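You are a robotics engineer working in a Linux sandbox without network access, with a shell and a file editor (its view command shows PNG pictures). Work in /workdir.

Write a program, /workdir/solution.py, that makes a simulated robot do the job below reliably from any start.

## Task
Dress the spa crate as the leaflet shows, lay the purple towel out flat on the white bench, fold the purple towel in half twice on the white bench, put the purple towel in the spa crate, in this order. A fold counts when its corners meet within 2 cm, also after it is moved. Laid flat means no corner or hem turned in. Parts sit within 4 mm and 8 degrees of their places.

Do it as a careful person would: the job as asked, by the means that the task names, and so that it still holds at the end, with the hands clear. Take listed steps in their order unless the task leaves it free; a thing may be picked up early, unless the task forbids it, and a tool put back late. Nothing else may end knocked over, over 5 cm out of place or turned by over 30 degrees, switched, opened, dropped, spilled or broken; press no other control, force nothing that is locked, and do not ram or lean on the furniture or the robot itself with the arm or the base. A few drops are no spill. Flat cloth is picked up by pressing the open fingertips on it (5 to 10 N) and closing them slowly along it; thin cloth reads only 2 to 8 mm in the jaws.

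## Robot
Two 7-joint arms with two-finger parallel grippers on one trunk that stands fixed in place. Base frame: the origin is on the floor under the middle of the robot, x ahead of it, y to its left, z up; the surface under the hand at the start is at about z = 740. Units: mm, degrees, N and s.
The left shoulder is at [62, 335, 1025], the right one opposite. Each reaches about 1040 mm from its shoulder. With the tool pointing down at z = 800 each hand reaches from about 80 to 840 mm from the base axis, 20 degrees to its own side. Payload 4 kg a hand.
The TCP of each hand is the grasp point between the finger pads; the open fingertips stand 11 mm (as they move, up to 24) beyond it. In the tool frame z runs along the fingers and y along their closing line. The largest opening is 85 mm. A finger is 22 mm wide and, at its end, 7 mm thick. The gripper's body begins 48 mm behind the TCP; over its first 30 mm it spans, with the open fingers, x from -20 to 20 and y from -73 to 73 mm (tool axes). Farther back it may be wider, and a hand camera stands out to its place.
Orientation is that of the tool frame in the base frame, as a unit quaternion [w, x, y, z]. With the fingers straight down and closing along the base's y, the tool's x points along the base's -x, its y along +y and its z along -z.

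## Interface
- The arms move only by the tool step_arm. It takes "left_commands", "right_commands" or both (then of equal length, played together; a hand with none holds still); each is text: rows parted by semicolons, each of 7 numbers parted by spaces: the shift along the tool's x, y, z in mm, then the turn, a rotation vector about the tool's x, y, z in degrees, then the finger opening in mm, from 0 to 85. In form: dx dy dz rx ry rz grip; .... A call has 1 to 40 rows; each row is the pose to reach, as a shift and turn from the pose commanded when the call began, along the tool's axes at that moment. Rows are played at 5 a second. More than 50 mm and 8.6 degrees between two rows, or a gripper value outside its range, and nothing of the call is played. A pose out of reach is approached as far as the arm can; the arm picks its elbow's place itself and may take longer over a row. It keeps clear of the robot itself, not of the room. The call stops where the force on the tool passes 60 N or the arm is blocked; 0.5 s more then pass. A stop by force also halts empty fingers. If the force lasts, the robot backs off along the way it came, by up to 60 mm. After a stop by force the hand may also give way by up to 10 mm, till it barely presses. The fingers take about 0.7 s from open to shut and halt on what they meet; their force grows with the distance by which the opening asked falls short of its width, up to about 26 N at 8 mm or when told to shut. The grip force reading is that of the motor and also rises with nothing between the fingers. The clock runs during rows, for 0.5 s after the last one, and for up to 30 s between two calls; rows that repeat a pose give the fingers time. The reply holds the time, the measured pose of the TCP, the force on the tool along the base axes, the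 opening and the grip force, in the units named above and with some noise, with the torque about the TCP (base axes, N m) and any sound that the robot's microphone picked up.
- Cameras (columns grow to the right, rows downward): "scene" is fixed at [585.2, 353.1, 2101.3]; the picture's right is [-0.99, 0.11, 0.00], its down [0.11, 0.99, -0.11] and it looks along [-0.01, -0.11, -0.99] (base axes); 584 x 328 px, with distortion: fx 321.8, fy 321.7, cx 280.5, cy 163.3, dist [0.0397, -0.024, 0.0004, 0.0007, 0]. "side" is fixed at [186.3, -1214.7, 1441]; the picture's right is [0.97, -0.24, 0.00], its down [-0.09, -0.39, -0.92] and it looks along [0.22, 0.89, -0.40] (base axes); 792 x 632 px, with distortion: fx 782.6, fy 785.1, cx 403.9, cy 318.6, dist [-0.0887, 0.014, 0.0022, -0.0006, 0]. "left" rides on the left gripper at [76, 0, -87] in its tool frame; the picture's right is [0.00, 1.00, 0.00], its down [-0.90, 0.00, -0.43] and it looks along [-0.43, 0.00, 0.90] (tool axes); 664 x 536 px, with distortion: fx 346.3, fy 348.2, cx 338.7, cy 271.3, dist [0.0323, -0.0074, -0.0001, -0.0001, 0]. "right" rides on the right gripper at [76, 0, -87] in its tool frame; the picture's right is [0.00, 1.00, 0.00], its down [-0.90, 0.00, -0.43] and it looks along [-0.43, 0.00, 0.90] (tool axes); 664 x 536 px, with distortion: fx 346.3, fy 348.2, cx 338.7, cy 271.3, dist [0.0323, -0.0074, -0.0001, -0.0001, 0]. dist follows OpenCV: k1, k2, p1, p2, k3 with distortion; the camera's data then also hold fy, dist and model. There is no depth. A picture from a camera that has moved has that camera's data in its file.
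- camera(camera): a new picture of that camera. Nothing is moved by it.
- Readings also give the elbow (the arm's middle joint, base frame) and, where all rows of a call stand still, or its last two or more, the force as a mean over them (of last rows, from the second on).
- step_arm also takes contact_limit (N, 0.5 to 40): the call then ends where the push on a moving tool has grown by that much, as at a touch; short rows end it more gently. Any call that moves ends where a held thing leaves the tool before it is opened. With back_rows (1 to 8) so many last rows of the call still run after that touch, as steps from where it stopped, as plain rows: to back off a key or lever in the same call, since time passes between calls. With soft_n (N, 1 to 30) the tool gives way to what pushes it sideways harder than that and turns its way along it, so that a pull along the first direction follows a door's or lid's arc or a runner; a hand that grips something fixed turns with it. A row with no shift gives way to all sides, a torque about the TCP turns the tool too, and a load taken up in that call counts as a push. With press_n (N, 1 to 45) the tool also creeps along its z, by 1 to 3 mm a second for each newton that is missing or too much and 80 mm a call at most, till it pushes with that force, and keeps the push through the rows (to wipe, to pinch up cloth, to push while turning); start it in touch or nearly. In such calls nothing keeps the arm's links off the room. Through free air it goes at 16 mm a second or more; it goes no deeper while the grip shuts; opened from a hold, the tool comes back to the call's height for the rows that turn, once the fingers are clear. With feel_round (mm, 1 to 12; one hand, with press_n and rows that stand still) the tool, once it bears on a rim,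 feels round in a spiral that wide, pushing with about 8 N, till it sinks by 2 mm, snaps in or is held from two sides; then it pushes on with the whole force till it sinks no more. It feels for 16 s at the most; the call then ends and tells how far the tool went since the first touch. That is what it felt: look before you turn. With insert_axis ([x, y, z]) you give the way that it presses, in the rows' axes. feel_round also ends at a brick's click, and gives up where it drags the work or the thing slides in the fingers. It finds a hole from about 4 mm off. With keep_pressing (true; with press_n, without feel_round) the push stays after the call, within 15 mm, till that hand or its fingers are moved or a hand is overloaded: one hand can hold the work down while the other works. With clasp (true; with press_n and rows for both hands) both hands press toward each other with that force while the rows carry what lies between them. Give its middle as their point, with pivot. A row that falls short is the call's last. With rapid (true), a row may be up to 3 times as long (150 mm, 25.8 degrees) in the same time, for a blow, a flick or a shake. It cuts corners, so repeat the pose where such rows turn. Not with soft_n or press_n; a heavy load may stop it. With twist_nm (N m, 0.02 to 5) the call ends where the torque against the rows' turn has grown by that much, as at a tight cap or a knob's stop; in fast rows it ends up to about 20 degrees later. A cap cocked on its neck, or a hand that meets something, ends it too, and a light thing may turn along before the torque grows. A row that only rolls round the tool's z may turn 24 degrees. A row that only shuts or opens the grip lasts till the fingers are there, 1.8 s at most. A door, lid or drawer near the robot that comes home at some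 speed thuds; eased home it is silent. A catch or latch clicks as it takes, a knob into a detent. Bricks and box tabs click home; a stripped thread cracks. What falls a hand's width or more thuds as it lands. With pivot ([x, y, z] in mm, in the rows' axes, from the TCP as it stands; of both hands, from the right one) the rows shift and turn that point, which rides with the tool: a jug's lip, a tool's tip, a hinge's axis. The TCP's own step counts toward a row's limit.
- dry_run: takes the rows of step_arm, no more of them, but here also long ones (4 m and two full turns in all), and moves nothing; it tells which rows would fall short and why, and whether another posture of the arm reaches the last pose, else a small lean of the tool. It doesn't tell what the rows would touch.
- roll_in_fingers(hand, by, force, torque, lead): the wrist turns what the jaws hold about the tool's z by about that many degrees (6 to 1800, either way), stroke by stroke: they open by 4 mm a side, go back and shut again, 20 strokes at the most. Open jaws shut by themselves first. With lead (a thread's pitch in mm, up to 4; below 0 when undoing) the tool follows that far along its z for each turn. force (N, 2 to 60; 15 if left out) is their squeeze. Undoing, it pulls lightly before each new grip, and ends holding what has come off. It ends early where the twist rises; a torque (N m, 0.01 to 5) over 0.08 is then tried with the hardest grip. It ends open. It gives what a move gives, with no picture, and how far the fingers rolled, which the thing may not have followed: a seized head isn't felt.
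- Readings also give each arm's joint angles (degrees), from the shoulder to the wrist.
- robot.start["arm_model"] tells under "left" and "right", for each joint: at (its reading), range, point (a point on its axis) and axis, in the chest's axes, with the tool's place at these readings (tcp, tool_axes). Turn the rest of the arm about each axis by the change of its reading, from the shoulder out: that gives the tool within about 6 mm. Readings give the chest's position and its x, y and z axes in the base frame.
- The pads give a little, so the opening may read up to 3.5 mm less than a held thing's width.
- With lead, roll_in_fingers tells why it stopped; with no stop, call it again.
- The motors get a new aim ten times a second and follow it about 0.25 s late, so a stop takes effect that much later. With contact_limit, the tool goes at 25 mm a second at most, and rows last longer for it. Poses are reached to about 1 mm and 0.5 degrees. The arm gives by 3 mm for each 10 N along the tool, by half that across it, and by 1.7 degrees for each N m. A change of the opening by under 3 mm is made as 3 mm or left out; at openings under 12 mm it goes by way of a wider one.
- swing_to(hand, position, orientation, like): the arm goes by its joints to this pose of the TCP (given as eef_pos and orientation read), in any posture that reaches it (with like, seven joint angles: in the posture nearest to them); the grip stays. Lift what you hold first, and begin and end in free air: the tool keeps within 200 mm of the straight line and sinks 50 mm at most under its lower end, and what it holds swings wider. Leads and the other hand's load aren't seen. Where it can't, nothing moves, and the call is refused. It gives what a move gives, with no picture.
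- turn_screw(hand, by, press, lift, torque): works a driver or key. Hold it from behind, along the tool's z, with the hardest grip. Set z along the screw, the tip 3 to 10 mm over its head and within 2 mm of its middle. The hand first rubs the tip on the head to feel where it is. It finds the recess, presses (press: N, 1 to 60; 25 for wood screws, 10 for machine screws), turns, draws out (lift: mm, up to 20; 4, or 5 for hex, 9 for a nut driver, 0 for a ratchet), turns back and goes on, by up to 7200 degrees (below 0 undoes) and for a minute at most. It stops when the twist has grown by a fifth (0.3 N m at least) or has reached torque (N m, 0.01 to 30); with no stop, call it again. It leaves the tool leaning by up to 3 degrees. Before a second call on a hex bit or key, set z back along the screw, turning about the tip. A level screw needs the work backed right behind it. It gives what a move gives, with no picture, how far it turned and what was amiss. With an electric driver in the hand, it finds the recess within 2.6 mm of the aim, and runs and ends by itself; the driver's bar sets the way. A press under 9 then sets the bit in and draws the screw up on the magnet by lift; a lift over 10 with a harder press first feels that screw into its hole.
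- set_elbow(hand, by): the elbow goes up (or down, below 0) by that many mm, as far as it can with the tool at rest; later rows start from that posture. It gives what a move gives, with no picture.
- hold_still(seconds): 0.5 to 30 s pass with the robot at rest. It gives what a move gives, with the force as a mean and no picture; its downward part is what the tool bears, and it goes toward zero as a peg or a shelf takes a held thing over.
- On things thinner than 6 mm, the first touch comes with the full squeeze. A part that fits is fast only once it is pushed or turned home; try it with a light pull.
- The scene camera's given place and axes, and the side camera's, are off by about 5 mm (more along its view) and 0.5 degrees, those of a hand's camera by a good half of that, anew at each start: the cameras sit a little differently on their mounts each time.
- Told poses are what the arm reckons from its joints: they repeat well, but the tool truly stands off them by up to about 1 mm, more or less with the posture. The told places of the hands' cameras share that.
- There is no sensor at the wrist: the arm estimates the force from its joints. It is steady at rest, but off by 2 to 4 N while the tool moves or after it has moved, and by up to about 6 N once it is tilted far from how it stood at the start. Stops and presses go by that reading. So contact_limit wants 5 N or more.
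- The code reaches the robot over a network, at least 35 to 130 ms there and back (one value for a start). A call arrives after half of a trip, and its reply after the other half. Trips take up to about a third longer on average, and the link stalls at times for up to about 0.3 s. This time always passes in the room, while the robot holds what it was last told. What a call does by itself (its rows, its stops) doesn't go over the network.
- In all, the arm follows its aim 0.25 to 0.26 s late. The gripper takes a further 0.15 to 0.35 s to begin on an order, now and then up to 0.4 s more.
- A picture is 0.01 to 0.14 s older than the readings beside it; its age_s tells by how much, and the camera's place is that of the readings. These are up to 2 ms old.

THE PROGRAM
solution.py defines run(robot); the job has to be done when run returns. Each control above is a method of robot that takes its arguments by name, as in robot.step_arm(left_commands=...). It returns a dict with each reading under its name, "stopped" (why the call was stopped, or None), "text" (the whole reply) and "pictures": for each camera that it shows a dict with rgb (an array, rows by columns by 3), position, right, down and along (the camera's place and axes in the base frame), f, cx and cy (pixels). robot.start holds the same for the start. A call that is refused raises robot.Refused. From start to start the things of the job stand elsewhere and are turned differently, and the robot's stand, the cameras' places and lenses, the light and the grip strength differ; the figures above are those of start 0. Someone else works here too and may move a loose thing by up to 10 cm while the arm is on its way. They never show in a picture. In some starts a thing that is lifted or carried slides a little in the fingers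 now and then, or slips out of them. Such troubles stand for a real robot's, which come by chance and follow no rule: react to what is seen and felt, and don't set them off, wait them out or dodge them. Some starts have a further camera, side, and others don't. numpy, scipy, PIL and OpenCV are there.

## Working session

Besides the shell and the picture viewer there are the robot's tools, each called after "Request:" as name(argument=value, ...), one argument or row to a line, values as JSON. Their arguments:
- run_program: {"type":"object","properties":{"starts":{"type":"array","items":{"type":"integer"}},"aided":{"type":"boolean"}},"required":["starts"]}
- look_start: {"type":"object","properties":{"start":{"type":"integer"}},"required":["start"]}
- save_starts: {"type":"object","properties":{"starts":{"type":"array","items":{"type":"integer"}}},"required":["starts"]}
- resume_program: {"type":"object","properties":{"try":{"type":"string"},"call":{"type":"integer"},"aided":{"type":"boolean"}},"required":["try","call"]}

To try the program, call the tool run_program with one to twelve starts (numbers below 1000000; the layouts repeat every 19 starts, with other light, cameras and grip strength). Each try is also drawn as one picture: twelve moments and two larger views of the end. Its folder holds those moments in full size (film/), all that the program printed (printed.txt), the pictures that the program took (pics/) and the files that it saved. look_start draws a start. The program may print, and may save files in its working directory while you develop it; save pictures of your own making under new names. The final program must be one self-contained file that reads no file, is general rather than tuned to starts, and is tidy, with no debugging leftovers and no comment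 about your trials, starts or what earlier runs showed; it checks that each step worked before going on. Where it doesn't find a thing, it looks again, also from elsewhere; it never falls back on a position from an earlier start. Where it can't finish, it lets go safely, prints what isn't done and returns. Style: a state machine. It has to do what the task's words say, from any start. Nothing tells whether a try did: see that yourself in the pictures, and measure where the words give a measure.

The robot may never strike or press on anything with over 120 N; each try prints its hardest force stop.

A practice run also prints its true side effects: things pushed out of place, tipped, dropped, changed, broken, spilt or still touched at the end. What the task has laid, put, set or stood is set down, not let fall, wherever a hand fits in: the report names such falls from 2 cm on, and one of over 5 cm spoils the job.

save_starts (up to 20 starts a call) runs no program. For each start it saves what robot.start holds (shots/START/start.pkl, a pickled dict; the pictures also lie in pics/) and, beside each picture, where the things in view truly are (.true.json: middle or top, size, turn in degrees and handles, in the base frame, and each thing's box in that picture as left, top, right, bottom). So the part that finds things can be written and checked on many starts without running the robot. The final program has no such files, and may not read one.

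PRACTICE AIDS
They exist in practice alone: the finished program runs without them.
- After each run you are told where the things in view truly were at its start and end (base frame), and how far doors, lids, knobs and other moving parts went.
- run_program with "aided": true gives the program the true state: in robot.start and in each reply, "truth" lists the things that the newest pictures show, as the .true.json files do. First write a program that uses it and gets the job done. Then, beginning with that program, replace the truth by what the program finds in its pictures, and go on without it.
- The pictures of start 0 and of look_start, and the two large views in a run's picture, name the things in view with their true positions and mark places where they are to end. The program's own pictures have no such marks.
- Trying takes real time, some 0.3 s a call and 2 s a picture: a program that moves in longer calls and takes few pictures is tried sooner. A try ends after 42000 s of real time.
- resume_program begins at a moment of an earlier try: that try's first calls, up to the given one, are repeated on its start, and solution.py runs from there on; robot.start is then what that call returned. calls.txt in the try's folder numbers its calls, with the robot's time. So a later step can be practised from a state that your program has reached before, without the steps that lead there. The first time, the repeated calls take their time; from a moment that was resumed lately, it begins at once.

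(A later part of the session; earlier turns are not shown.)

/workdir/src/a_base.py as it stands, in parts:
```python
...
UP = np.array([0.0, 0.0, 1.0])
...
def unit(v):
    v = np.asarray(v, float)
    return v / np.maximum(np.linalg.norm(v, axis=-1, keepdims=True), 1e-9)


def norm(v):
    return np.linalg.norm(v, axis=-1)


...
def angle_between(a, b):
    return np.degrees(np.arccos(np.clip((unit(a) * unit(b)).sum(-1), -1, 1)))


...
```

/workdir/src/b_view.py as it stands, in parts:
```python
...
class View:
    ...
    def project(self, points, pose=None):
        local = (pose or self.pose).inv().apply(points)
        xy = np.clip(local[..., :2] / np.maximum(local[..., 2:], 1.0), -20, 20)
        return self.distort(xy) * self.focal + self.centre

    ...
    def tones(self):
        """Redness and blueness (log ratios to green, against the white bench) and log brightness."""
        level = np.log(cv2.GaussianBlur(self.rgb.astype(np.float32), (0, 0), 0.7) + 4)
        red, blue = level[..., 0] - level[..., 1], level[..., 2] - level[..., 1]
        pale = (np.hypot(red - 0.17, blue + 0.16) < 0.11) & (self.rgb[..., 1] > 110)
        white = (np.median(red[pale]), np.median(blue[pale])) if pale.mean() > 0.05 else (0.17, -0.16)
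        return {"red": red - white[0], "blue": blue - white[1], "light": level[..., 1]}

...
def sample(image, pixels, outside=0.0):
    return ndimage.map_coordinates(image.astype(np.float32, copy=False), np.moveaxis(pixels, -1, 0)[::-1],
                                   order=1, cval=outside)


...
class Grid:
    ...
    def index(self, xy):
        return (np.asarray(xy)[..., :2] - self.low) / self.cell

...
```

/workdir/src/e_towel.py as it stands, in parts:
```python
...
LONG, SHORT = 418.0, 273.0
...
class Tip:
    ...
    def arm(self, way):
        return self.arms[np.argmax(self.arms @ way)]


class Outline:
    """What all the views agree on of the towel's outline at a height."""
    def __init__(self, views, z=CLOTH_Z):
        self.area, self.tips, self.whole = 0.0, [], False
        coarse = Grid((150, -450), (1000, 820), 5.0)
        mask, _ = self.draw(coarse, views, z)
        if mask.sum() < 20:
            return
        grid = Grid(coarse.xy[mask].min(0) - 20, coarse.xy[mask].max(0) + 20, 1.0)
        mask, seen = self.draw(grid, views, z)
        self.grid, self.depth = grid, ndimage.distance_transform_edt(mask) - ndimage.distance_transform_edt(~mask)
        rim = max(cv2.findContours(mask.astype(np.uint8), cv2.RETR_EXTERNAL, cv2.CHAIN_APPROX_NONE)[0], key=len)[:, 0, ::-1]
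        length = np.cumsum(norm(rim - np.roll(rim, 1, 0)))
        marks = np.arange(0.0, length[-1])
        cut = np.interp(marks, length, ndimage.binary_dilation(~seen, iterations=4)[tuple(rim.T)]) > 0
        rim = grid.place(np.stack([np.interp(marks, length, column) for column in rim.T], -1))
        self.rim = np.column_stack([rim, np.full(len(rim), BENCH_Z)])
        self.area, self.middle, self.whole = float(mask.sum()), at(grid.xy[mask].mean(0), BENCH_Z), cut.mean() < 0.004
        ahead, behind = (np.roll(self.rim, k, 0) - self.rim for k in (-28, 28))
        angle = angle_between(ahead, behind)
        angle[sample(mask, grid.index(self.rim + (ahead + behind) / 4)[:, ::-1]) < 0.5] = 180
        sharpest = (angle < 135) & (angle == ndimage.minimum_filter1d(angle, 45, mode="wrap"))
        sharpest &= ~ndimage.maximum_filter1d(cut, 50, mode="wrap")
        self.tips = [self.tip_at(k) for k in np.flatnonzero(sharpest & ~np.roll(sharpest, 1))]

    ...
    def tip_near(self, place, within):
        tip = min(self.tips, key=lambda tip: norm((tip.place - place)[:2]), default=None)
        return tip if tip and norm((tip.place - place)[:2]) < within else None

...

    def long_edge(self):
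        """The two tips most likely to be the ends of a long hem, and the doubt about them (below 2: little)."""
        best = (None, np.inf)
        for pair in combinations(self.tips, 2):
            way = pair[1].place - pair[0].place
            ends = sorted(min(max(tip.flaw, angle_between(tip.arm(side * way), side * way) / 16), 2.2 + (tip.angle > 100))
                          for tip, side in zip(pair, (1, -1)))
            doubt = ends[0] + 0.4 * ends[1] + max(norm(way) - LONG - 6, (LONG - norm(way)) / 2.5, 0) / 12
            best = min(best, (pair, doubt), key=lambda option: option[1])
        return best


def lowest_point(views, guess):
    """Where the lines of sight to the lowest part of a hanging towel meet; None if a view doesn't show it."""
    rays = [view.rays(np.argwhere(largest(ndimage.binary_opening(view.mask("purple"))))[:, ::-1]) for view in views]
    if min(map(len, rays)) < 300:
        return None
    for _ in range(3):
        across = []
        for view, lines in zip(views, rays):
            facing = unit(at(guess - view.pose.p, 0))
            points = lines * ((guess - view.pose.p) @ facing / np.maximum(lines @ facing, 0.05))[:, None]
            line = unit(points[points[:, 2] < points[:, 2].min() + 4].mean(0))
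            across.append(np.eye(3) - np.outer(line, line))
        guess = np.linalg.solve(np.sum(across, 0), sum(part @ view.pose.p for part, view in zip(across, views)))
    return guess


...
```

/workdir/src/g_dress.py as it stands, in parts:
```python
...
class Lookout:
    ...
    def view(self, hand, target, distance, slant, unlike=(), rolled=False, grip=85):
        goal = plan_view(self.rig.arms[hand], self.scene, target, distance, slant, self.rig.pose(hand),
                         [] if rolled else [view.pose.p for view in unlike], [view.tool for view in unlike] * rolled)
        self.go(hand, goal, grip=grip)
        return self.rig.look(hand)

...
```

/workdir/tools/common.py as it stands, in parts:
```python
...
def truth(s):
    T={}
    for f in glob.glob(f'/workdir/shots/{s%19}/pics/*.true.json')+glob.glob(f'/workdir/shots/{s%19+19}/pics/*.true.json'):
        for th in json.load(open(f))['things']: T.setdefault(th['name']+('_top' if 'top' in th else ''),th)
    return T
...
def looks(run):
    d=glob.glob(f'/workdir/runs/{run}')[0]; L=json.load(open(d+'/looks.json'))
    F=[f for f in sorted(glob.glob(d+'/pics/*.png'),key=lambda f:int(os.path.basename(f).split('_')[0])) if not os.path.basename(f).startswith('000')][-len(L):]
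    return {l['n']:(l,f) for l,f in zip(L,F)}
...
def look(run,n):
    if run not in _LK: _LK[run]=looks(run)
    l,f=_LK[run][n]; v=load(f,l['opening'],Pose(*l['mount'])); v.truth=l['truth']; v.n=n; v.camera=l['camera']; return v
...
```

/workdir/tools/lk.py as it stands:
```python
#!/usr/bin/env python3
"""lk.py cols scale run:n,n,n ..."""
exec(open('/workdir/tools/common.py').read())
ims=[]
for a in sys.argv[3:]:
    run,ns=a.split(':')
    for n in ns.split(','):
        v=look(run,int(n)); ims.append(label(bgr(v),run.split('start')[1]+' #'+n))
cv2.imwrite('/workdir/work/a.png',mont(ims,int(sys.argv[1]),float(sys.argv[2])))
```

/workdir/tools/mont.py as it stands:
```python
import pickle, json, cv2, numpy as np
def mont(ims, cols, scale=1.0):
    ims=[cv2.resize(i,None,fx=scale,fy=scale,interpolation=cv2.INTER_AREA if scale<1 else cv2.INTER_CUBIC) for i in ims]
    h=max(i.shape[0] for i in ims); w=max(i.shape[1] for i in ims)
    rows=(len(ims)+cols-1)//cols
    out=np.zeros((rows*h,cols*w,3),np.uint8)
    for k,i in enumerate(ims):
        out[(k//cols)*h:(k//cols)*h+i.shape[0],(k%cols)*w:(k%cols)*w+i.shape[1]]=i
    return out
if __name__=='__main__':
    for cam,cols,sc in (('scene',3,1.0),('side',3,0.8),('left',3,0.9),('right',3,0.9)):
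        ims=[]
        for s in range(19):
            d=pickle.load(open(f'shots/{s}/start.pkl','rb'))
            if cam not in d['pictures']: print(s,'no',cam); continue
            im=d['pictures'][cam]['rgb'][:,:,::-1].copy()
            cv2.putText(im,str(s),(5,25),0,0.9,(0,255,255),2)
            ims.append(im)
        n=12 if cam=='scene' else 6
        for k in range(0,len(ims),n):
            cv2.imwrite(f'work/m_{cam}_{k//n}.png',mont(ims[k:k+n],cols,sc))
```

View /workdir/work/a.png

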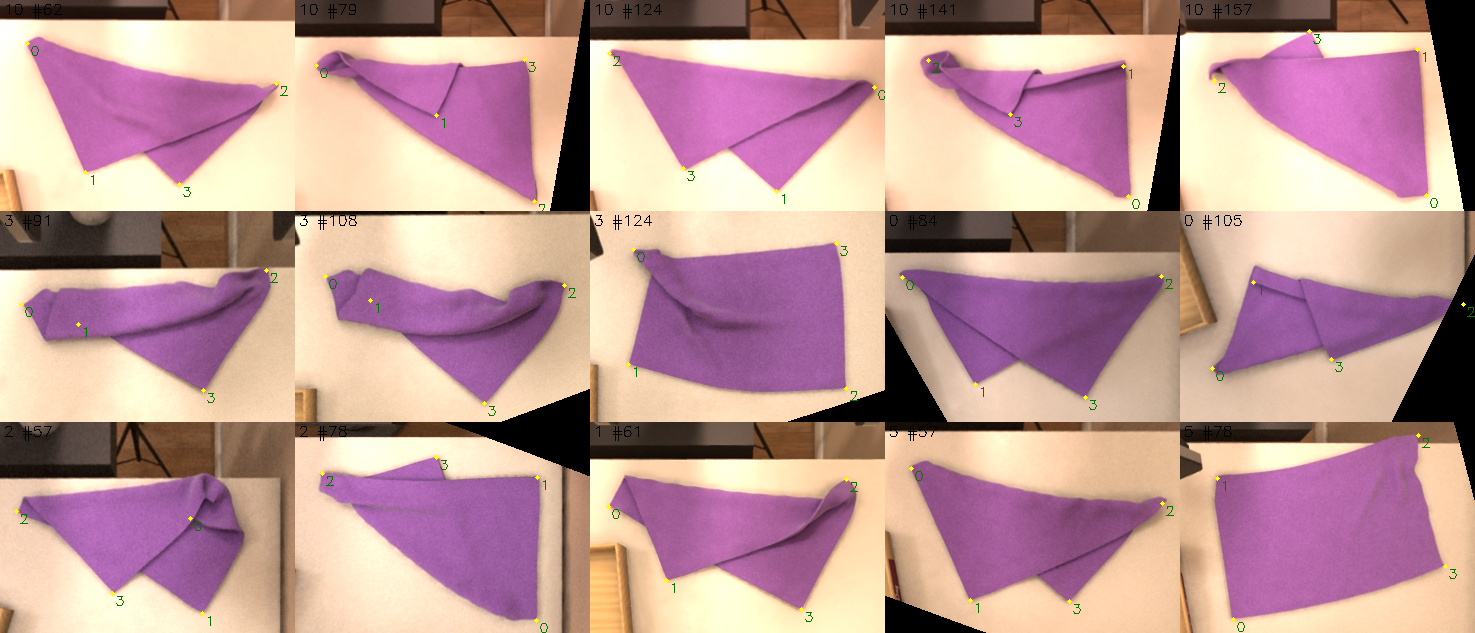

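```bash
cd /workdir; python3 - <<'EOF'
p='/workdir/src/e_towel.py'; s=open(p).read()
s=s.replace('''        self.area, self.tips, self.whole = 0.0, [], False
''','''        self.views, self.area, self.tips, self.whole = views, 0.0, [], False
''')
s=s.replace('''    def long_edge(self):''','''    def hem_steps(self, start, end):
        """For every piece of a line: the steepest step in brightness across it, which a hem in plain sight makes."""
        way = unit(end - start)
        along, across = np.arange(30.0, norm(end - start) - 30, 3), np.arange(-18.0, 19)
        points = start + along[:, None, None] * way + across[:, None] * np.cross(UP, way) + 6 * UP
        strips = [sample(view.tones["light"], view.project(points)) for view in self.views]
        return np.max([np.abs(ndimage.gaussian_filter(strip, (2, 1), order=(0, 1))).max(1) for strip in strips], axis=0)

    def long_edge(self):''')
open(p,'w').write(s)
EOF
cat > work/v4.py <<'EOF'
exec(open('/workdir/tools/common.py').read())
def outline_at(run,n):
    L=looks(run); ns=[k for k in sorted(L) if n-5<k<=n][-3:]; return Outline([look(run,k) for k in ns])
if __name__=='__main__':
  for run,ns in (('015_start10',(62,79,124,141,157)),('015_start3',(91,108,124)),('015_start0',(84,105)),('015_start2',(57,78)),('015_start1',(61,)),('015_start5',(57,78)),('013_start3',(58,110)),('013_start11',(58,90))):
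    for n in ns:
        o=outline_at(run,n); k=np.array(o.views[-1].truth['purple towel']['own_corners']); out=[]
        for i,j in ((0,3),(1,2)):
            a,b=o.tip_near(k[i],35),o.tip_near(k[j],35)
            if a and b:
                st=o.hem_steps(a.place,b.place); out.append('%d%d %s'%(i,j,' '.join('%2d'%min(99,1000*x.mean()) for x in np.array_split(st,12))))
        print(run[1:3],run[9:],n,' | '.join(out))
EOF
python3 work/v4.py
```

```text
15 10 62 03 76  8  7  7  9  9  9 11  6 53 99 99 | 12 99 99 88 93 96 99 58 11  6  9 35 99
15 10 79 03 66 59 99 97 99 99 99 99 99 99 99 99
15 10 124 03 99 99 99 99 99 99 99 99 99 80 98 99 | 12 99 99 99 45  5  4  5  4  6  5 38 88
15 10 141 12 99 86 24 10 38 39 20 19 25 60 64 99
15 10 157 03 99  9  6  7  7  5  6  6  8  6 30 99 | 12 99 99 99 99 99 45 29 37 42 99 99 99
15 3 91 03 24 10  9 49 48 99 99 99 99 99 99 99
15 3 108 03 24 10  9 51 58 99 99 99 99 99 99 99
15 3 124 03 99 99 99 99 99 99 99 99 99 99 99 99 | 12 99 99 99 42 10  9  9 10 34 99 99 99
15 0 84 03 99 83 62 72 87 99 99 82 82 99 99 99 | 12 99 99 53 11 12 13 11  9 10 10 14 61
15 0 105 03 80 75 76 77 88 78 97 83 87 79 47 36 | 12 99 99 99 99 99 99 99 99 95 86 85 99
15 2 57 12 99 99 99 97 18  7 10 44 87 74 97 99
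15 2 78 03 19 11  8  9 10  8  8 10 10  8 21 91 | 12 99 99 99 99 99 50 65 91 99 99 99 99
15 1 61 03 99 99 32  6  5  5 60 99 99 99 99 99 | 12 99 77 12  6  8  7  6  5  9 60 75 99
15 5 57 03 36 10  7  9  8  8  8  6  8 14 99 99 | 12 99 99 99 60 85 31  9  8  8 10 15 72
15 5 78 03 99 99 99 99 99 99 99 99 99 99 99 96 | 12 99 99 99 99 99 99 99 99 99 99 30 16
13 3 58 12 79 99 99 99 99 99 99 99 99 99 99 99
13 3 110 03 99 99 33  8  8 12  8  8 10  9  9 17 | 12 66 51 99 99 99 99 99 91 85 99 99 99
13 11 58 12 99 99 99 99 99 99 99 99 96 91 98 99
13 11 90 03 99 64 12 11 10  8 11 11 47 90 79 99 | 12 99 99 99 99 99 99 99 99 99 99 99 99
```

```bash
cd /workdir; python3 - <<'EOF'
p='/workdir/src/e_towel.py'; s=open(p).read()
a=s.index('    def hem_steps'); b=s.index('def lowest_point')
s=s[:a]+'''    def hem_hidden(self, start, end):
        """The share of the way between two tips along which no edge can be followed in the pictures."""
        way = unit(end - start)
        along, across = np.arange(25.0, norm(end - start) - 25, 2.5), np.arange(-44.0, 45)
        points = start + along[:, None, None] * way + across[:, None] * np.cross(UP, way) + 6 * UP
        strips = [sample(view.tones["light"], view.project(points)) for view in self.views]
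        steps = np.max([np.abs(ndimage.gaussian_filter(strip, (1.5, 1), order=(0, 1))) for strip in strips], axis=0)
        missed = ends = np.where(np.abs(across) < 16, 0, np.inf)
        for row in steps:
            missed = ndimage.minimum_filter1d(missed, 3) + (row < 0.025)
        return (missed + ends).min() / len(steps)

    def long_edge(self):
        """The two tips most likely to be the ends of a long hem that lies on top, and the doubt about them (below 2: little)."""
        best = (None, np.inf)
        for pair in combinations(self.tips, 2):
            way = pair[1].place - pair[0].place
            if not LONG - 70 < norm(way) < LONG + 30:
                continue
            ends = sorted(min(max(tip.flaw, angle_between(tip.arm(side * way), side * way) / 20), 2.2 + (tip.angle > 100))
                          for tip, side in zip(pair, (1, -1)))
            doubt = ends[0] + 0.4 * ends[1] + max(norm(way) - LONG - 6, (LONG - norm(way)) / 2.5, 0) / 12
            doubt += 6 * max(self.hem_hidden(pair[0].place, pair[1].place) - 0.05, 0)
            best = min(best, (pair, doubt), key=lambda option: option[1])
        return best


'''+s[b:]
open(p,'w').write(s)
p='/workdir/work/v4.py'; s=open(p).read()
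s=s.replace("""st=o.hem_steps(a.place,b.place); out.append('%d%d %s'%(i,j,' '.join('%2d'%min(99,1000*x.mean()) for x in np.array_split(st,12))))""","""out.append('%d%d h%.2f L%.0f a%.0f,%.0f'%(i,j,o.hem_hidden(a.place,b.place),norm(a.place-b.place),a.angle,b.angle))""")
s=s.replace("""print(run[1:3],run[9:],n,' | '.join(out))""","""pair,d=o.long_edge(); print(run[1:3],run[9:],n,' | '.join(out),'->',['c%d@%d'%(norm(k-t.place).argmin(),norm(k-t.place).min()) for t in pair or ()],'%.1f'%d)""").replace("(62,79,","(62,79,96,").replace("(84,105)","(84,105,122)")
open(p,'w').write(s)
EOF
python3 work/v4.py; python3 tools/lk.py 4 0.5 015_start0:42,44,47,132 015_start0:141,143,171,173 015_start3:49,51,53,54 2>&1 | tail -1; python3 -c "
exec(open('/workdir/tools/common.py').read())
for r in ('015_start0','015_start3'): print([n for n,(l,f) in looks(r).items() if l['camera']=='right' and n>30][:24])"; grep -E 'lowest' runs/015_start3/log.txt
```

```text
15 10 62 03 h0.51 L400 a70,92 | 12 h0.00 L403 a96,22 -> ['c1@3', 'c2@17'] 1.7
15 10 79 03 h0.01 L400 a56,95 -> ['c0@12', 'c3@7'] 1.6
15 10 96 03 h0.00 L399 a49,89 -> ['c0@11', 'c3@7'] 1.9
15 10 124 03 h0.00 L393 a55,93 | 12 h0.35 L414 a93,39 -> ['c3@8', 'c0@10'] 2.0
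15 10 141 12 h0.02 L387 a85,83 -> ['c2@15', 'c1@31'] 1.9
15 10 157 03 h0.76 L387 a89,91 | 12 h0.05 L398 a89,21 -> ['c2@30', 'c1@9'] 1.6
15 3 91 03 h0.08 L380 a95,95 -> ['c0@4', 'c3@8'] 2.3
15 3 108 03 h0.08 L386 a92,93 -> ['c0@3', 'c3@9'] 2.1
15 3 124 03 h0.00 L381 a48,95 | 12 h0.00 L418 a90,88 -> ['c1@3', 'c2@4'] 0.6
15 0 84 03 h0.00 L427 a40,91 | 12 h0.54 L412 a92,54 -> ['c0@25', 'c3@5'] 1.3
15 0 105 03 h0.00 L229 a41,108 | 12 h0.00 L402 a90,45 -> ['c1@34', 'c2@7'] 1.9
15 0 122 12 h0.00 L401 a92,38 -> ['c1@20', 'c2@5'] 1.9
15 2 57 12 h0.18 L403 a91,78 -> ['c2@4', 'c1@5'] 1.8
15 2 78 03 h0.80 L366 a87,95 | 12 h0.00 L414 a92,86 -> ['c2@11', 'c1@9'] 0.3
15 1 61 03 h0.24 L417 a89,92 | 12 h0.03 L394 a96,78 -> ['c0@4', 'c3@6'] 1.5
15 5 57 03 h0.60 L397 a80,95 | 12 h0.00 L418 a94,39 -> ['c1@4', 'c2@23'] 1.3
15 5 78 03 h0.00 L417 a91,92 | 12 h0.10 L388 a98,82 -> ['c0@3', 'c3@7'] 0.5
13 3 58 12 h0.00 L400 a33,90 -> ['c1@9', 'c2@3'] 1.7
13 3 110 03 h0.57 L399 a93,69 | 12 h0.00 L409 a64,90 -> ['c2@6', 'c1@6'] 1.1
13 11 58 12 h0.01 L360 a96,68 -> ['c1@3', 'c2@10'] 2.8
13 11 90 03 h0.00 L412 a98,92 | 12 h0.00 L349 a73,138 -> ['c0@3', 'c3@6'] 0.9
KeyError: 47
[37, 39, 42, 44, 65, 67, 70, 72, 88, 109, 130, 132, 136, 138, 141, 143, 171, 173]
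[39, 41, 44, 46, 49, 51, 72, 74, 77, 79, 95, 112, 128, 147]
    lowest #41 [531. 424. 900.] err [ 14.  22. -56.]
    lowest #46 [554. 396. 899.] err [ 11. -17.  11.]
    lowest #51 [559. 433. 878.] err [ -3. -15.   7.]
    lowest #74 [564. 391. 931.] err [-4. -9. 16.]
    lowest #79 [563. 427. 873.] err [-1.  9.  2.]
```

```bash
cd /workdir; python3 tools/lk.py 4 0.52 015_start0:42,44,130,132,141,143,171,173 015_start3:39,41,49,51 2>&1 | tail -1
```

```text
(no output)
```

View /workdir/work/a.png

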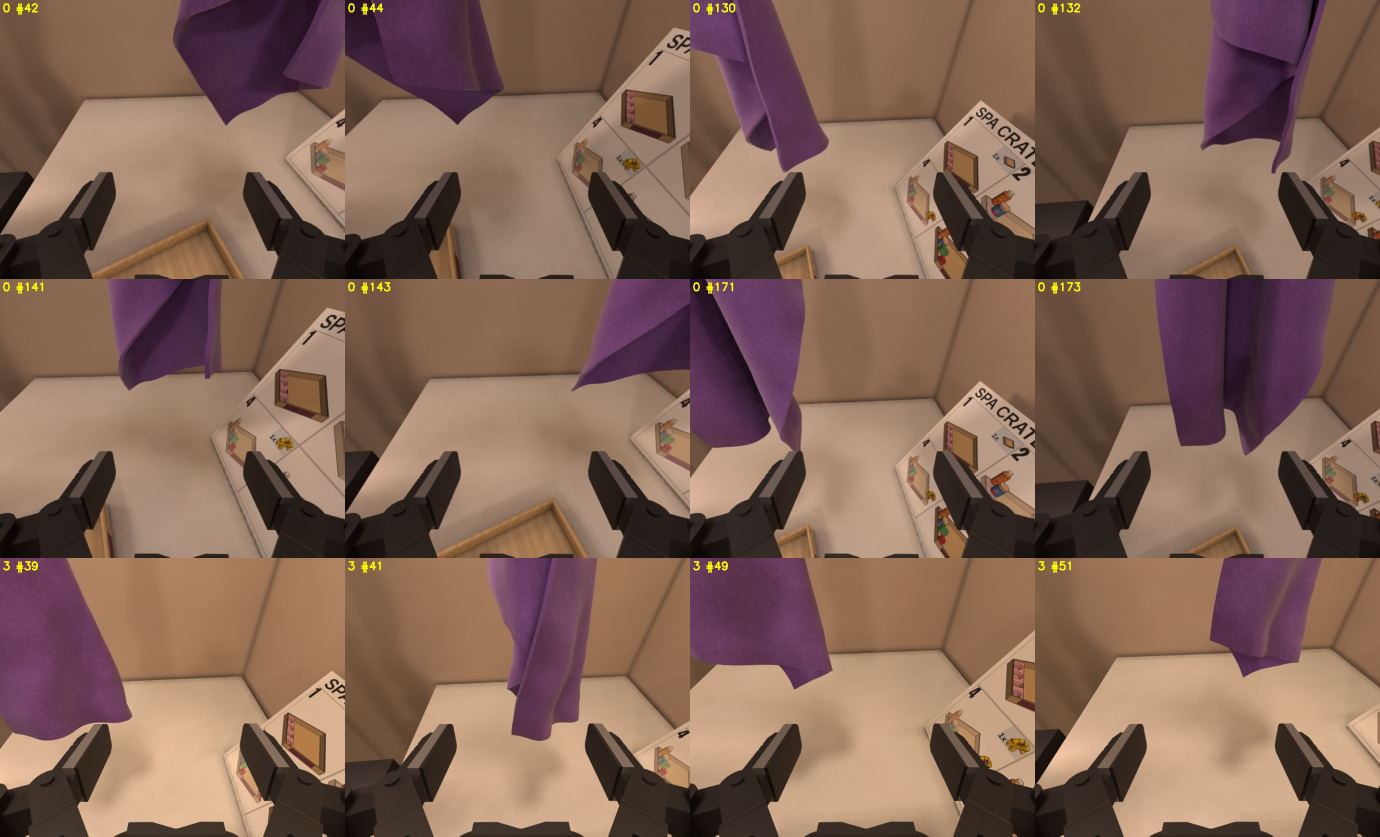

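```bash
cd /workdir; python3 - <<'EOF'
exec(open('/workdir/tools/common.py').read())
for r,ns in (('015_start0',(37,39,42,44,65,67,70,72,141,143)),('015_start3',(39,41,44,46,49,51)),('015_start10',(38,40,43,45,48,50)),('013_start3',(42,44,46)),('013_start11',(42,44,46))):
    L=looks(r); T={int(l.split()[0]):l.split()[1] for l in open('runs/%s/calls.txt'%r) if l[0].isdigit()}; out=[]
    for n in ns:
        if n in L: k=np.array(L[n][0]['truth']['purple towel']['own_corners']); k=k[np.argsort(k[:,2])]; out.append('%s: %d,%d,%d(+%d)'%(T[n],*k[0],k[1,2]-k[0,2]))
    print(r,' '.join(out))
EOF
```

```text
015_start0 100.1: 526,432,928(+125) 102.0: 525,429,928(+125) 104.8: 574,407,891(+124) 107.2: 564,409,890(+125) 159.0: 525,366,898(+97) 161.4: 524,363,898(+96) 165.4: 600,444,859(+98) 167.1: 586,432,859(+95) 356.6: 585,455,886(+103) 358.4: 590,456,885(+101)
015_start3 101.7: 529,426,900(+111) 103.2: 531,424,900(+110) 106.6: 570,388,899(+110) 112.4: 554,396,899(+111) 115.3: 555,405,878(+114) 116.8: 559,433,878(+114)
015_start10 99.9: 562,368,906(+117) 102.1: 561,364,906(+117) 105.7: 569,441,850(+117) 107.4: 575,417,852(+116) 109.6: 586,399,900(+116) 111.3: 572,418,897(+117)
013_start3 101.4: 600,450,864(+88) 103.4: 601,451,864(+88) 105.0: 601,451,864(+88)
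013_start11 93.3: 595,469,859(+94) 95.1: 594,466,859(+95) 96.5: 597,465,859(+94)
```

View /workdir/start0/pics/000_side.png

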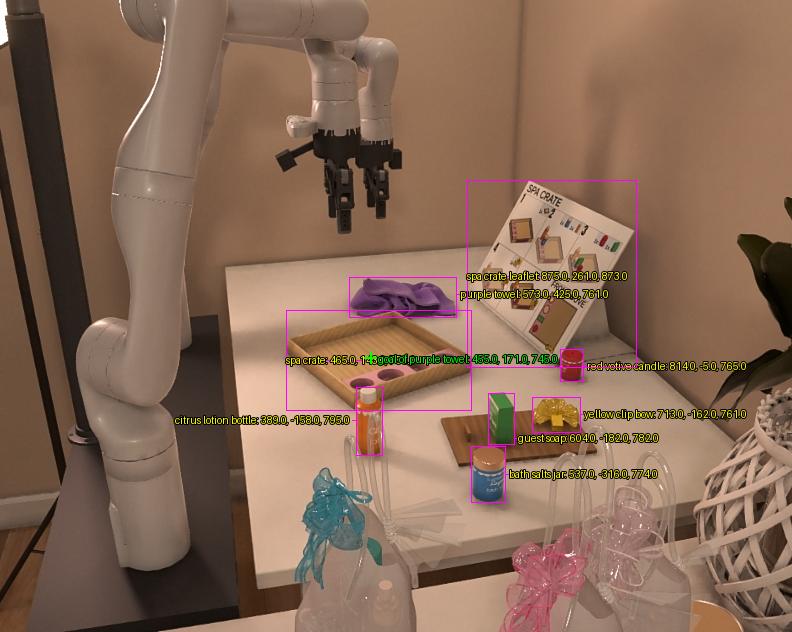

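```bash
cd /workdir; ls; wc -l src/*; cat build.sh; cat src/h_fold.py
```

```text
build.sh
exp.py
lib0.py
old
pics
runs
shots
solution.py
src
start0
tools
work
   175 src/a_base.py
   181 src/b_view.py
    93 src/c_crate.py
   224 src/d_parts.py
   242 src/e_plan.py
   260 src/e_towel.py
   157 src/f_rig.py
   333 src/g_dress.py
   290 src/h_fold.py
   132 src/x_dbg.py
     4 src/x_ids.py
  2091 total
#!/bin/bash
# build.sh file... : solution.py = library + given files
cat src/[a-w]_*.py "$@" > solution.py && python3 -m pyflakes solution.py 2>/dev/null; python3 -c "import ast;ast.parse(open('solution.py').read())"


# ---------------------------------------------------------------- the job: the towel

HANG = np.array([520.0, 385.0, 1375.0])
CATCH = np.array([568.0, 418.0, 885.0])
CATCH_AXES = tool_axes(86, 74)
TUNE = dict(over1=0, shear=0, roll2=6, bite2=46, over2=0, z2=16, roll3=12, bite3=60, iron=12, press=-1, z1=9)


class Lost(Exception):
    """The towel is not where it was seen, or not in the fingers."""


class TowelHands(Lookout):
    """Seeing, taking, carrying and laying down cloth."""

    def obstacles(self):
        return [*SURROUNDINGS, *self.scene.things()]

    def see_towel(self):
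        """Looks from two sides, or more, until the whole outline shows."""
        views = []
        for _ in range(6):
            place = at(np.clip(self.towel_place[:2], (380, -50), (700, 600)), BENCH_Z)
            views = views[-2:] + [self.view("left", place, 520, 12, views[-2:], grip=85)]
            outline = Outline(views)
            if outline.area and outline.whole and len(views) > 1:
                self.outline, self.towel_place = outline, outline.middle
                return outline
            if not outline.area:
                self.park(*HANDS)
                outline, views = Outline([self.rig.look("scene")]), []
            self.towel_place = outline.middle if outline.area else at((450, 500), BENCH_Z)
        raise GiveUp("the towel doesn't show")

    def pinch(self, pinches, least=1.5):
        """Presses the open fingers on the cloth and sweeps the outer finger up to the inner one."""
        rig, rows = self.rig, {}
        for hand, pinch in pinches.items():
            there = rig.travel({hand: pinch.tool(pinch.opening).moved(80 * UP)}, CLEAR_Z + 35, self.scene.solids(), pinch.opening)
            if not there or self.outline.mismatch(rig.look(hand), pinch.spot) > 0.2:
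                raise Lost
            heights = np.array([56, 38, 24, 14, 7, 2, 0, 0]) + TUNE["press"]
            rows[hand] = [(pinch.tool(pinch.opening).moved(z * UP), pinch.opening) for z in heights]
        rig.play(rows)
        self.pressed = [(round(float(rig.force(hand)[2])), round(float(rig.pose(hand).p[2] - rows[hand][-1][0].p[2]), 1)) for hand in rows]
        for hand, pinch in pinches.items():
            start = rig.pose(hand).moved(-pinch.tool(pinch.opening).p)
            widths = np.linspace(pinch.opening, 14, int(pinch.opening - 14) // 7 + 1)[1:]
            steps = [(width, width) for width in widths] + [(10, 0), (6, 0), (4, 0), (4, 0)]
            rows[hand] = [(start.moved(pinch.tool(width).p), grip) for width, grip in steps]
        rig.play(rows)
        self.check_hold(*pinches, least=least)

    def check_hold(self, *hands, least=0.8):
        if min(map(self.rig.opening, hands)) < least:
            raise Lost

    def carry(self, paths, step=25.0):
        """Carries cloth along {hand: [(point, the camera's side, swing), ...]}."""
        rig, poses = self.rig, {hand: [] for hand in paths}
        for hand, path in paths.items():
            pose = rig.pose(hand)
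            for point, side, swing in path:
                pose = carry_pose(rig.arms[hand], self.obstacles(), point, side, swing, 45 * (point[2] < BENCH_Z + 35), pose)[0]
                poses[hand].append(pose)
        for _ in range(3):
            stopped = rig.together(poses, step)
            self.check_hold(*paths)
            if not stopped:
                return
            if "left the tool" not in stopped:
                break
            first = np.argmin(sum(norm(Pose.stack(poses[hand]).p - rig.pose(hand).p) for hand in poses))
            poses = {hand: poses[hand][first:] for hand in poses}
        raise Lost

    def held_point(self, hand):
        return self.rig.pose(hand).apply(tip_reach(0) * UP)

    def release(self, ways, opening=48.0, stroke=0.0):
        """Opens each hand toward one side, so that the cloth's edge springs out that way, and lifts it clear."""
        rig, rows = self.rig, {}
        for hand, way in ways.items():
            here, now = rig.pose(hand), rig.opening(hand)
            widths = np.linspace(max(14, now + 6), opening, 3)[[0, 1, 2, 2, 2]]
            rows[hand] = [(here.moved(way * (width - now) / 2), width) for width in widths]
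            lifts = ((0.5, 0), (1, 2), (1, 10), (1, 25), (1, 45), (1, 70), (1, 100))
            rows[hand] += [(rows[hand][4][0].moved(share * stroke * way + z * UP), opening) for share, z in lifts]
        rig.play(rows)

    def lay(self, frame, span, depth, flanks):
        """Trails the cloth that hangs between the hands out on the bench, and lets go."""
        trail = frame.R[:, 0]

        def paths(stations, swing):
            return {hand: [(frame.apply((back, side * span / 2, height)), frame.yaw + flanks[hand], swing * trail)
                           for back, height in stations] for hand, side in zip(HANDS, (1, -1))}

        stations = lay_path(depth)
        self.carry(paths(stations[:1] + (0, 25), 10), 35)
        self.rig.note(self.rig.robot.hold_still(seconds=1.0))
        self.carry(paths(stations, 15))
        self.release({hand: -trail for hand in HANDS}, stroke=TUNE["iron"])
        self.towel_place = frame.apply((depth / 2, 0, 0))

    def lay_down(self):
        """Lays down what the hands still hold of the towel, and lifts them clear."""
        rig = self.rig
        shut = [hand for hand in HANDS if rig.grip[hand] == 0]
        holding = [hand for hand in shut if rig.opening(hand) > 0.8]
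        high = any(self.held_point(hand)[2] > BENCH_Z + 40 for hand in holding)
        for hand in HANDS:
            if hand in shut and not (high and hand == holding[0]):
                self.release({hand: 0 * UP}, min(85, rig.opening(hand) + 30))
            if high and hand != holding[0]:
                self.park(hand)
        if high:
            hand = holding[0]
            point, side = self.held_point(hand), bearing(rig.pose(hand).R[:, 1]) + 90
            for point in (at(point, max(point[2], 1000)), at((520, 470), 1000), at((330, 440), BENCH_Z + 15)):
                rig.move(hand, carry_pose(rig.arms[hand], self.obstacles(), point, side)[0], step=30)
            self.release({hand: 0 * UP}, min(85, rig.opening(hand) + 30))
            self.towel_place = at((450, 460), BENCH_Z)


class Folder(TowelHands):
    """The states that spread the towel, fold it and put it in the crate."""

    folds, laid_areas = 0, ()

    def let_down(self):
        self.lay_down()
        return self.study

    def study(self):
        """Chooses the next step from the towel's outline."""
        self.count("handling the towel", 40)
        outline = self.see_towel()
        if self.folds and outline.is_folded(self.folds):
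            return self.fold_across if self.folds == 1 else self.stow
        self.folds = 0
        if outline.is_flat():
            return self.fold_lengthwise
        self.pair, doubt = outline.long_edge()
        stuck = len(self.laid_areas) > 1 and outline.area < min(self.laid_areas[-2] + 4000, 0.9 * LONG * SHORT)
        return self.spread if doubt < 3 and outline.area > 0.42 * LONG * SHORT and not stuck else self.hang

    def hang(self):
        """Takes the tip that stands out the most and holds the towel up by it."""
        rig, outline, options = self.rig, self.outline, []
        for tip in outline.tips:
            pinch = plan_pinch(rig.arms["left"], self.obstacles(), tip.place + 44 * tip.inward, -tip.inward, 52, turns=(0, 25, -25))
            spot = tuple(np.round(tip.place[:2] / 40))
            options.append((pinch.merit + norm(tip.place - outline.middle) - 0.5 * max(tip.angle - 95, 0) - 40 * self.tries[spot], spot, pinch))
        _, spot, pinch = max(options, key=lambda option: option[0])
        self.tries[spot] += 1
        self.pinch({"left": pinch})
        rig.shift("left", 70 * UP, step=20)
        self.check_hold("left")
        rig.travel({"left": finger_pose(HANG, tool_axes(10, 35))}, 0, self.scene.solids(), step=35)
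        self.check_hold("left")
        return self.catch

    def catch(self):
        """The lowest point of the hanging towel is a corner: the right hand takes it, and both lay the towel down."""
        rig, solids, low, offsets = self.rig, self.scene.solids(), at(CATCH, 1010), [105, -70]
        ahead, beside = unit(at(CATCH_AXES[:, 2], 0)), CATCH_AXES[:, 1]
        for _ in range(4):
            views = []
            for offset in offsets:
                rig.travel({"right": Pose(low - 185 * ahead + offset * beside + 85 * UP, CATCH_AXES)}, 0, solids, 85)
                views.append(rig.look("right"))
            low, offsets = lowest_point(views, low), offsets[::-1]
            if low is None or norm((low - CATCH)[:2]) > 160:
                raise Lost
            top = self.held_point("left") + CATCH - low
            top[2] = min(top[2], HANG[2])
            if norm(top - self.held_point("left")) < 30:
                break
            low = low + top - self.held_point("left")
            self.carry({"left": [(top, 10, 0 * UP)]})
        tool = Pose(low + 22 * UP, CATCH_AXES).backed(2)
        rig.move("right", tool.backed(110), tool, step=20, rest=1)
        rig.set_grip("right", 16, rows=6)
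        rig.set_grip("right", 0)
        self.check_hold(*HANDS)
        span, depth = norm(self.held_point("left") - self.held_point("right")) - 5, LONG * SHORT / DIAGONAL
        frame = plan_lay(rig.arms, self.scene, np.array([(-25, -span / 2 - 20), (depth, -100), (depth, 100), (-25, span / 2 + 20)]))
        self.lay(frame, span, depth, {"left": 0, "right": 90})
        self.laid_areas = ()
        return self.study

    def spread(self):
        """Takes the two ends of a long hem and lays the towel out from it."""
        rig, tips = self.rig, sorted(self.pair, key=lambda tip: -tip.place @ heading(80))
        along, depth = unit(tips[0].place - tips[1].place), SHORT - BITE
        inward = np.cross(UP, along) * np.sign(np.cross(UP, along) @ (self.outline.middle - tips[0].place))
        insets = [np.clip(40 / np.tan(np.radians(min(tip.angle, 89))), 22, 45) for tip in tips]
        span = min(norm(tips[0].place - tips[1].place) + 14, LONG) - sum(insets)
        frame = plan_lay(rig.arms, self.scene, np.array([(-BITE, -LONG / 2), (depth, -LONG / 2), (depth, LONG / 2), (-BITE, LONG / 2)]))
        pinches = {}
        for hand, tip, inset, side in zip(HANDS, tips, insets, (1, -1)):
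            hem = tip.arm(-side * along)
            square = np.cross(UP, hem) * np.sign(np.cross(UP, hem) @ tip.inward)
            turned = turn(UP, frame.yaw + 90 - bearing(along)) @ -square
            later = [(frame.apply((back, side * span / 2, height)), turned) for back, height in lay_path(depth)[[0, -1]]]
            pinches[hand] = plan_pinch(rig.arms[hand], self.obstacles(), tip.place + inset * hem + BITE * square, -square, BITE + 11,
                                       turns=(0, 20, -20), later=later)
        self.pinch(pinches)
        flanks = {hand: 90 * np.round(wrap(pinches[hand].side - bearing(along) + 90) / 90) for hand in HANDS}
        rig.together({hand: [rig.pose(hand).moved(50 * UP)] for hand in HANDS}, 20)
        self.check_hold(*HANDS)
        if max(tip.flaw for tip in tips) > 1:
            high = int(tips[1].angle < tips[0].angle)
            low = frame.apply((170, (2 * high - 1) * 70, 110))
            points = {HANDS[1 - high]: low, HANDS[high]: low + (1 - 2 * high) * 150 * frame.R[:, 1] + 290 * UP}
            self.carry({hand: [(points[hand], frame.yaw + flanks[hand], 0 * UP)] for hand in HANDS}, 35)
        self.lay(frame, span, depth, flanks)
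        self.laid_areas += (self.outline.area,)
        return self.study

    def fold_lengthwise(self):
        """Both hands take the near corners to the far ones."""
        rig, (frame, _), tips = self.rig, self.outline.box, self.outline.corners()
        ahead, left = frame.R.T[:2]
        near, far, pinches, goals = dict(zip(HANDS, tips[1::-1])), dict(zip(HANDS, tips[:1:-1])), {}, {}
        for hand, side in zip(HANDS, (1, -1)):
            spot = near[hand].place + 24 * near[hand].arm(-side * left) + BITE * near[hand].arm(ahead)
            goals[hand] = far[hand].place + 24 * far[hand].arm(-side * left) + (BITE - TUNE["over1"]) * far[hand].arm(-ahead) + TUNE["shear"] * left
            pinches[hand] = plan_pinch(rig.arms[hand], self.obstacles(), spot, -ahead, BITE + 11, later=[(goals[hand], -ahead)])
        self.pinch(pinches)
        stations = (0.04, 25, 0), (0.5, 100, 0), (0.75, 72, 5), (0.93, 34, 10), (1, TUNE["z1"], 10)
        self.carry({hand: [(pinch.spot + share * (goals[hand] - pinch.spot) + height * UP, pinch.side, -swing * ahead)
                           for share, height, swing in stations] for hand, pinch in pinches.items()}, 18)
        self.release({hand: ahead for hand in HANDS})
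        self.folds, self.towel_place = 1, frame.apply((SHORT / 4, 0, 0))
        return self.study

    def fold_across(self):
        """The left hand takes the strip's near end, draws the strip toward the crate as it lifts, and lays it on the far end."""
        rig, (frame, _), tips, bite = self.rig, self.outline.box, self.outline.corners(), TUNE["bite2"]
        ahead, left = frame.R.T[:2]
        spot = tips[2].place + 58 * unit(tips[0].place - tips[2].place) + bite * left
        later = [(spot + 200 * left + 25 * UP, -left)]
        pinch = plan_pinch(rig.arms["left"], self.obstacles(), spot, -left, bite + 14, TUNE["roll2"], later=later)
        self.pinch({"left": pinch}, least=6)
        self.carry({"left": [(pinch.spot + way * left + height * UP, pinch.side, 0 * UP) for way, height in ((0, 30), (0, 175), (80, 165))]}, 20)
        end = Outline([rig.look("left")], CLOTH_Z + 6).tip_near(tips[3].place - 110 * left, 80)
        if not end:
            raise Lost
        goal = end.place + 58 * end.arm(-ahead) + (bite - TUNE["over2"]) * end.arm(-left)
        self.carry({"left": [(goal - back * left + height * UP, pinch.side, -swing * left)
                             for back, height, swing in ((100, 125, 5), (25, 55, 10), (0, TUNE["z2"], 10))]}, 15)
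        self.release({"left": left}, 60)
        self.folds, self.towel_place = 2, goal - 60 * left
        return self.study

    def stow(self):
        """Takes the folded towel by its open end and lays it in the crate."""
        rig, arm, bite = self.rig, self.rig.arms["left"], TUNE["bite3"]
        (frame, size), tips = self.outline.box, self.outline.corners()
        self.watch_crate("left")
        left, crate, solids = frame.R[:, 1], self.scene.crate, self.obstacles()
        spot, depth, options = (tips[1].place + tips[3].place) / 2 - bite * left, size[1] - bite, []
        for sign, across in product((1, -1), (10, 20, 30, 40)):
            way = sign * crate.R[:, 1]
            goal = crate.apply((across, 5, FLOOR)) + (size[1] / 2 - bite) * way
            later = [(goal + 20 * UP, way), (goal - depth * way + 330 * UP, way)]
            pinch = plan_pinch(arm, solids, spot, left, bite + 14, TUNE["roll3"], later=later)
            options.append((pinch.merit - 0.2 * abs(across - 25) + 3 * sign, pinch, goal, way))
        _, pinch, goal, way = max(options, key=lambda option: option[0])
        self.pinch({"left": pinch}, least=12)
        side = pinch.side + wrap(bearing(way) - bearing(left))
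        self.carry({"left": [(pinch.spot - back * left + height * UP, pinch.side, 0 * UP)
                             for back, height in ((0, 30), (depth - 70, depth), (depth - 70, depth + 160))]}, 20)
        over = goal - (depth - 12) * way
        rig.travel({"left": carry_pose(arm, solids, at(over, BENCH_Z + depth + 160), side)[0]}, 0, solids, step=25)
        self.check_hold("left")
        self.carry({"left": [(goal - back * way + height * UP, side, 0 * UP) for back, height in
                             ((depth - 12, depth + 50), (depth - 12, depth + 5), (depth - 50, depth - 25), (50, 55), (0, 8))]}, 15)
        self.release({"left": way}, min(85, rig.opening("left") + 30))
        self.towel_place = crate.p
        return self.check_stowed

    def check_stowed(self):
        self.see_towel()
        self.park(*HANDS)
        return None
```

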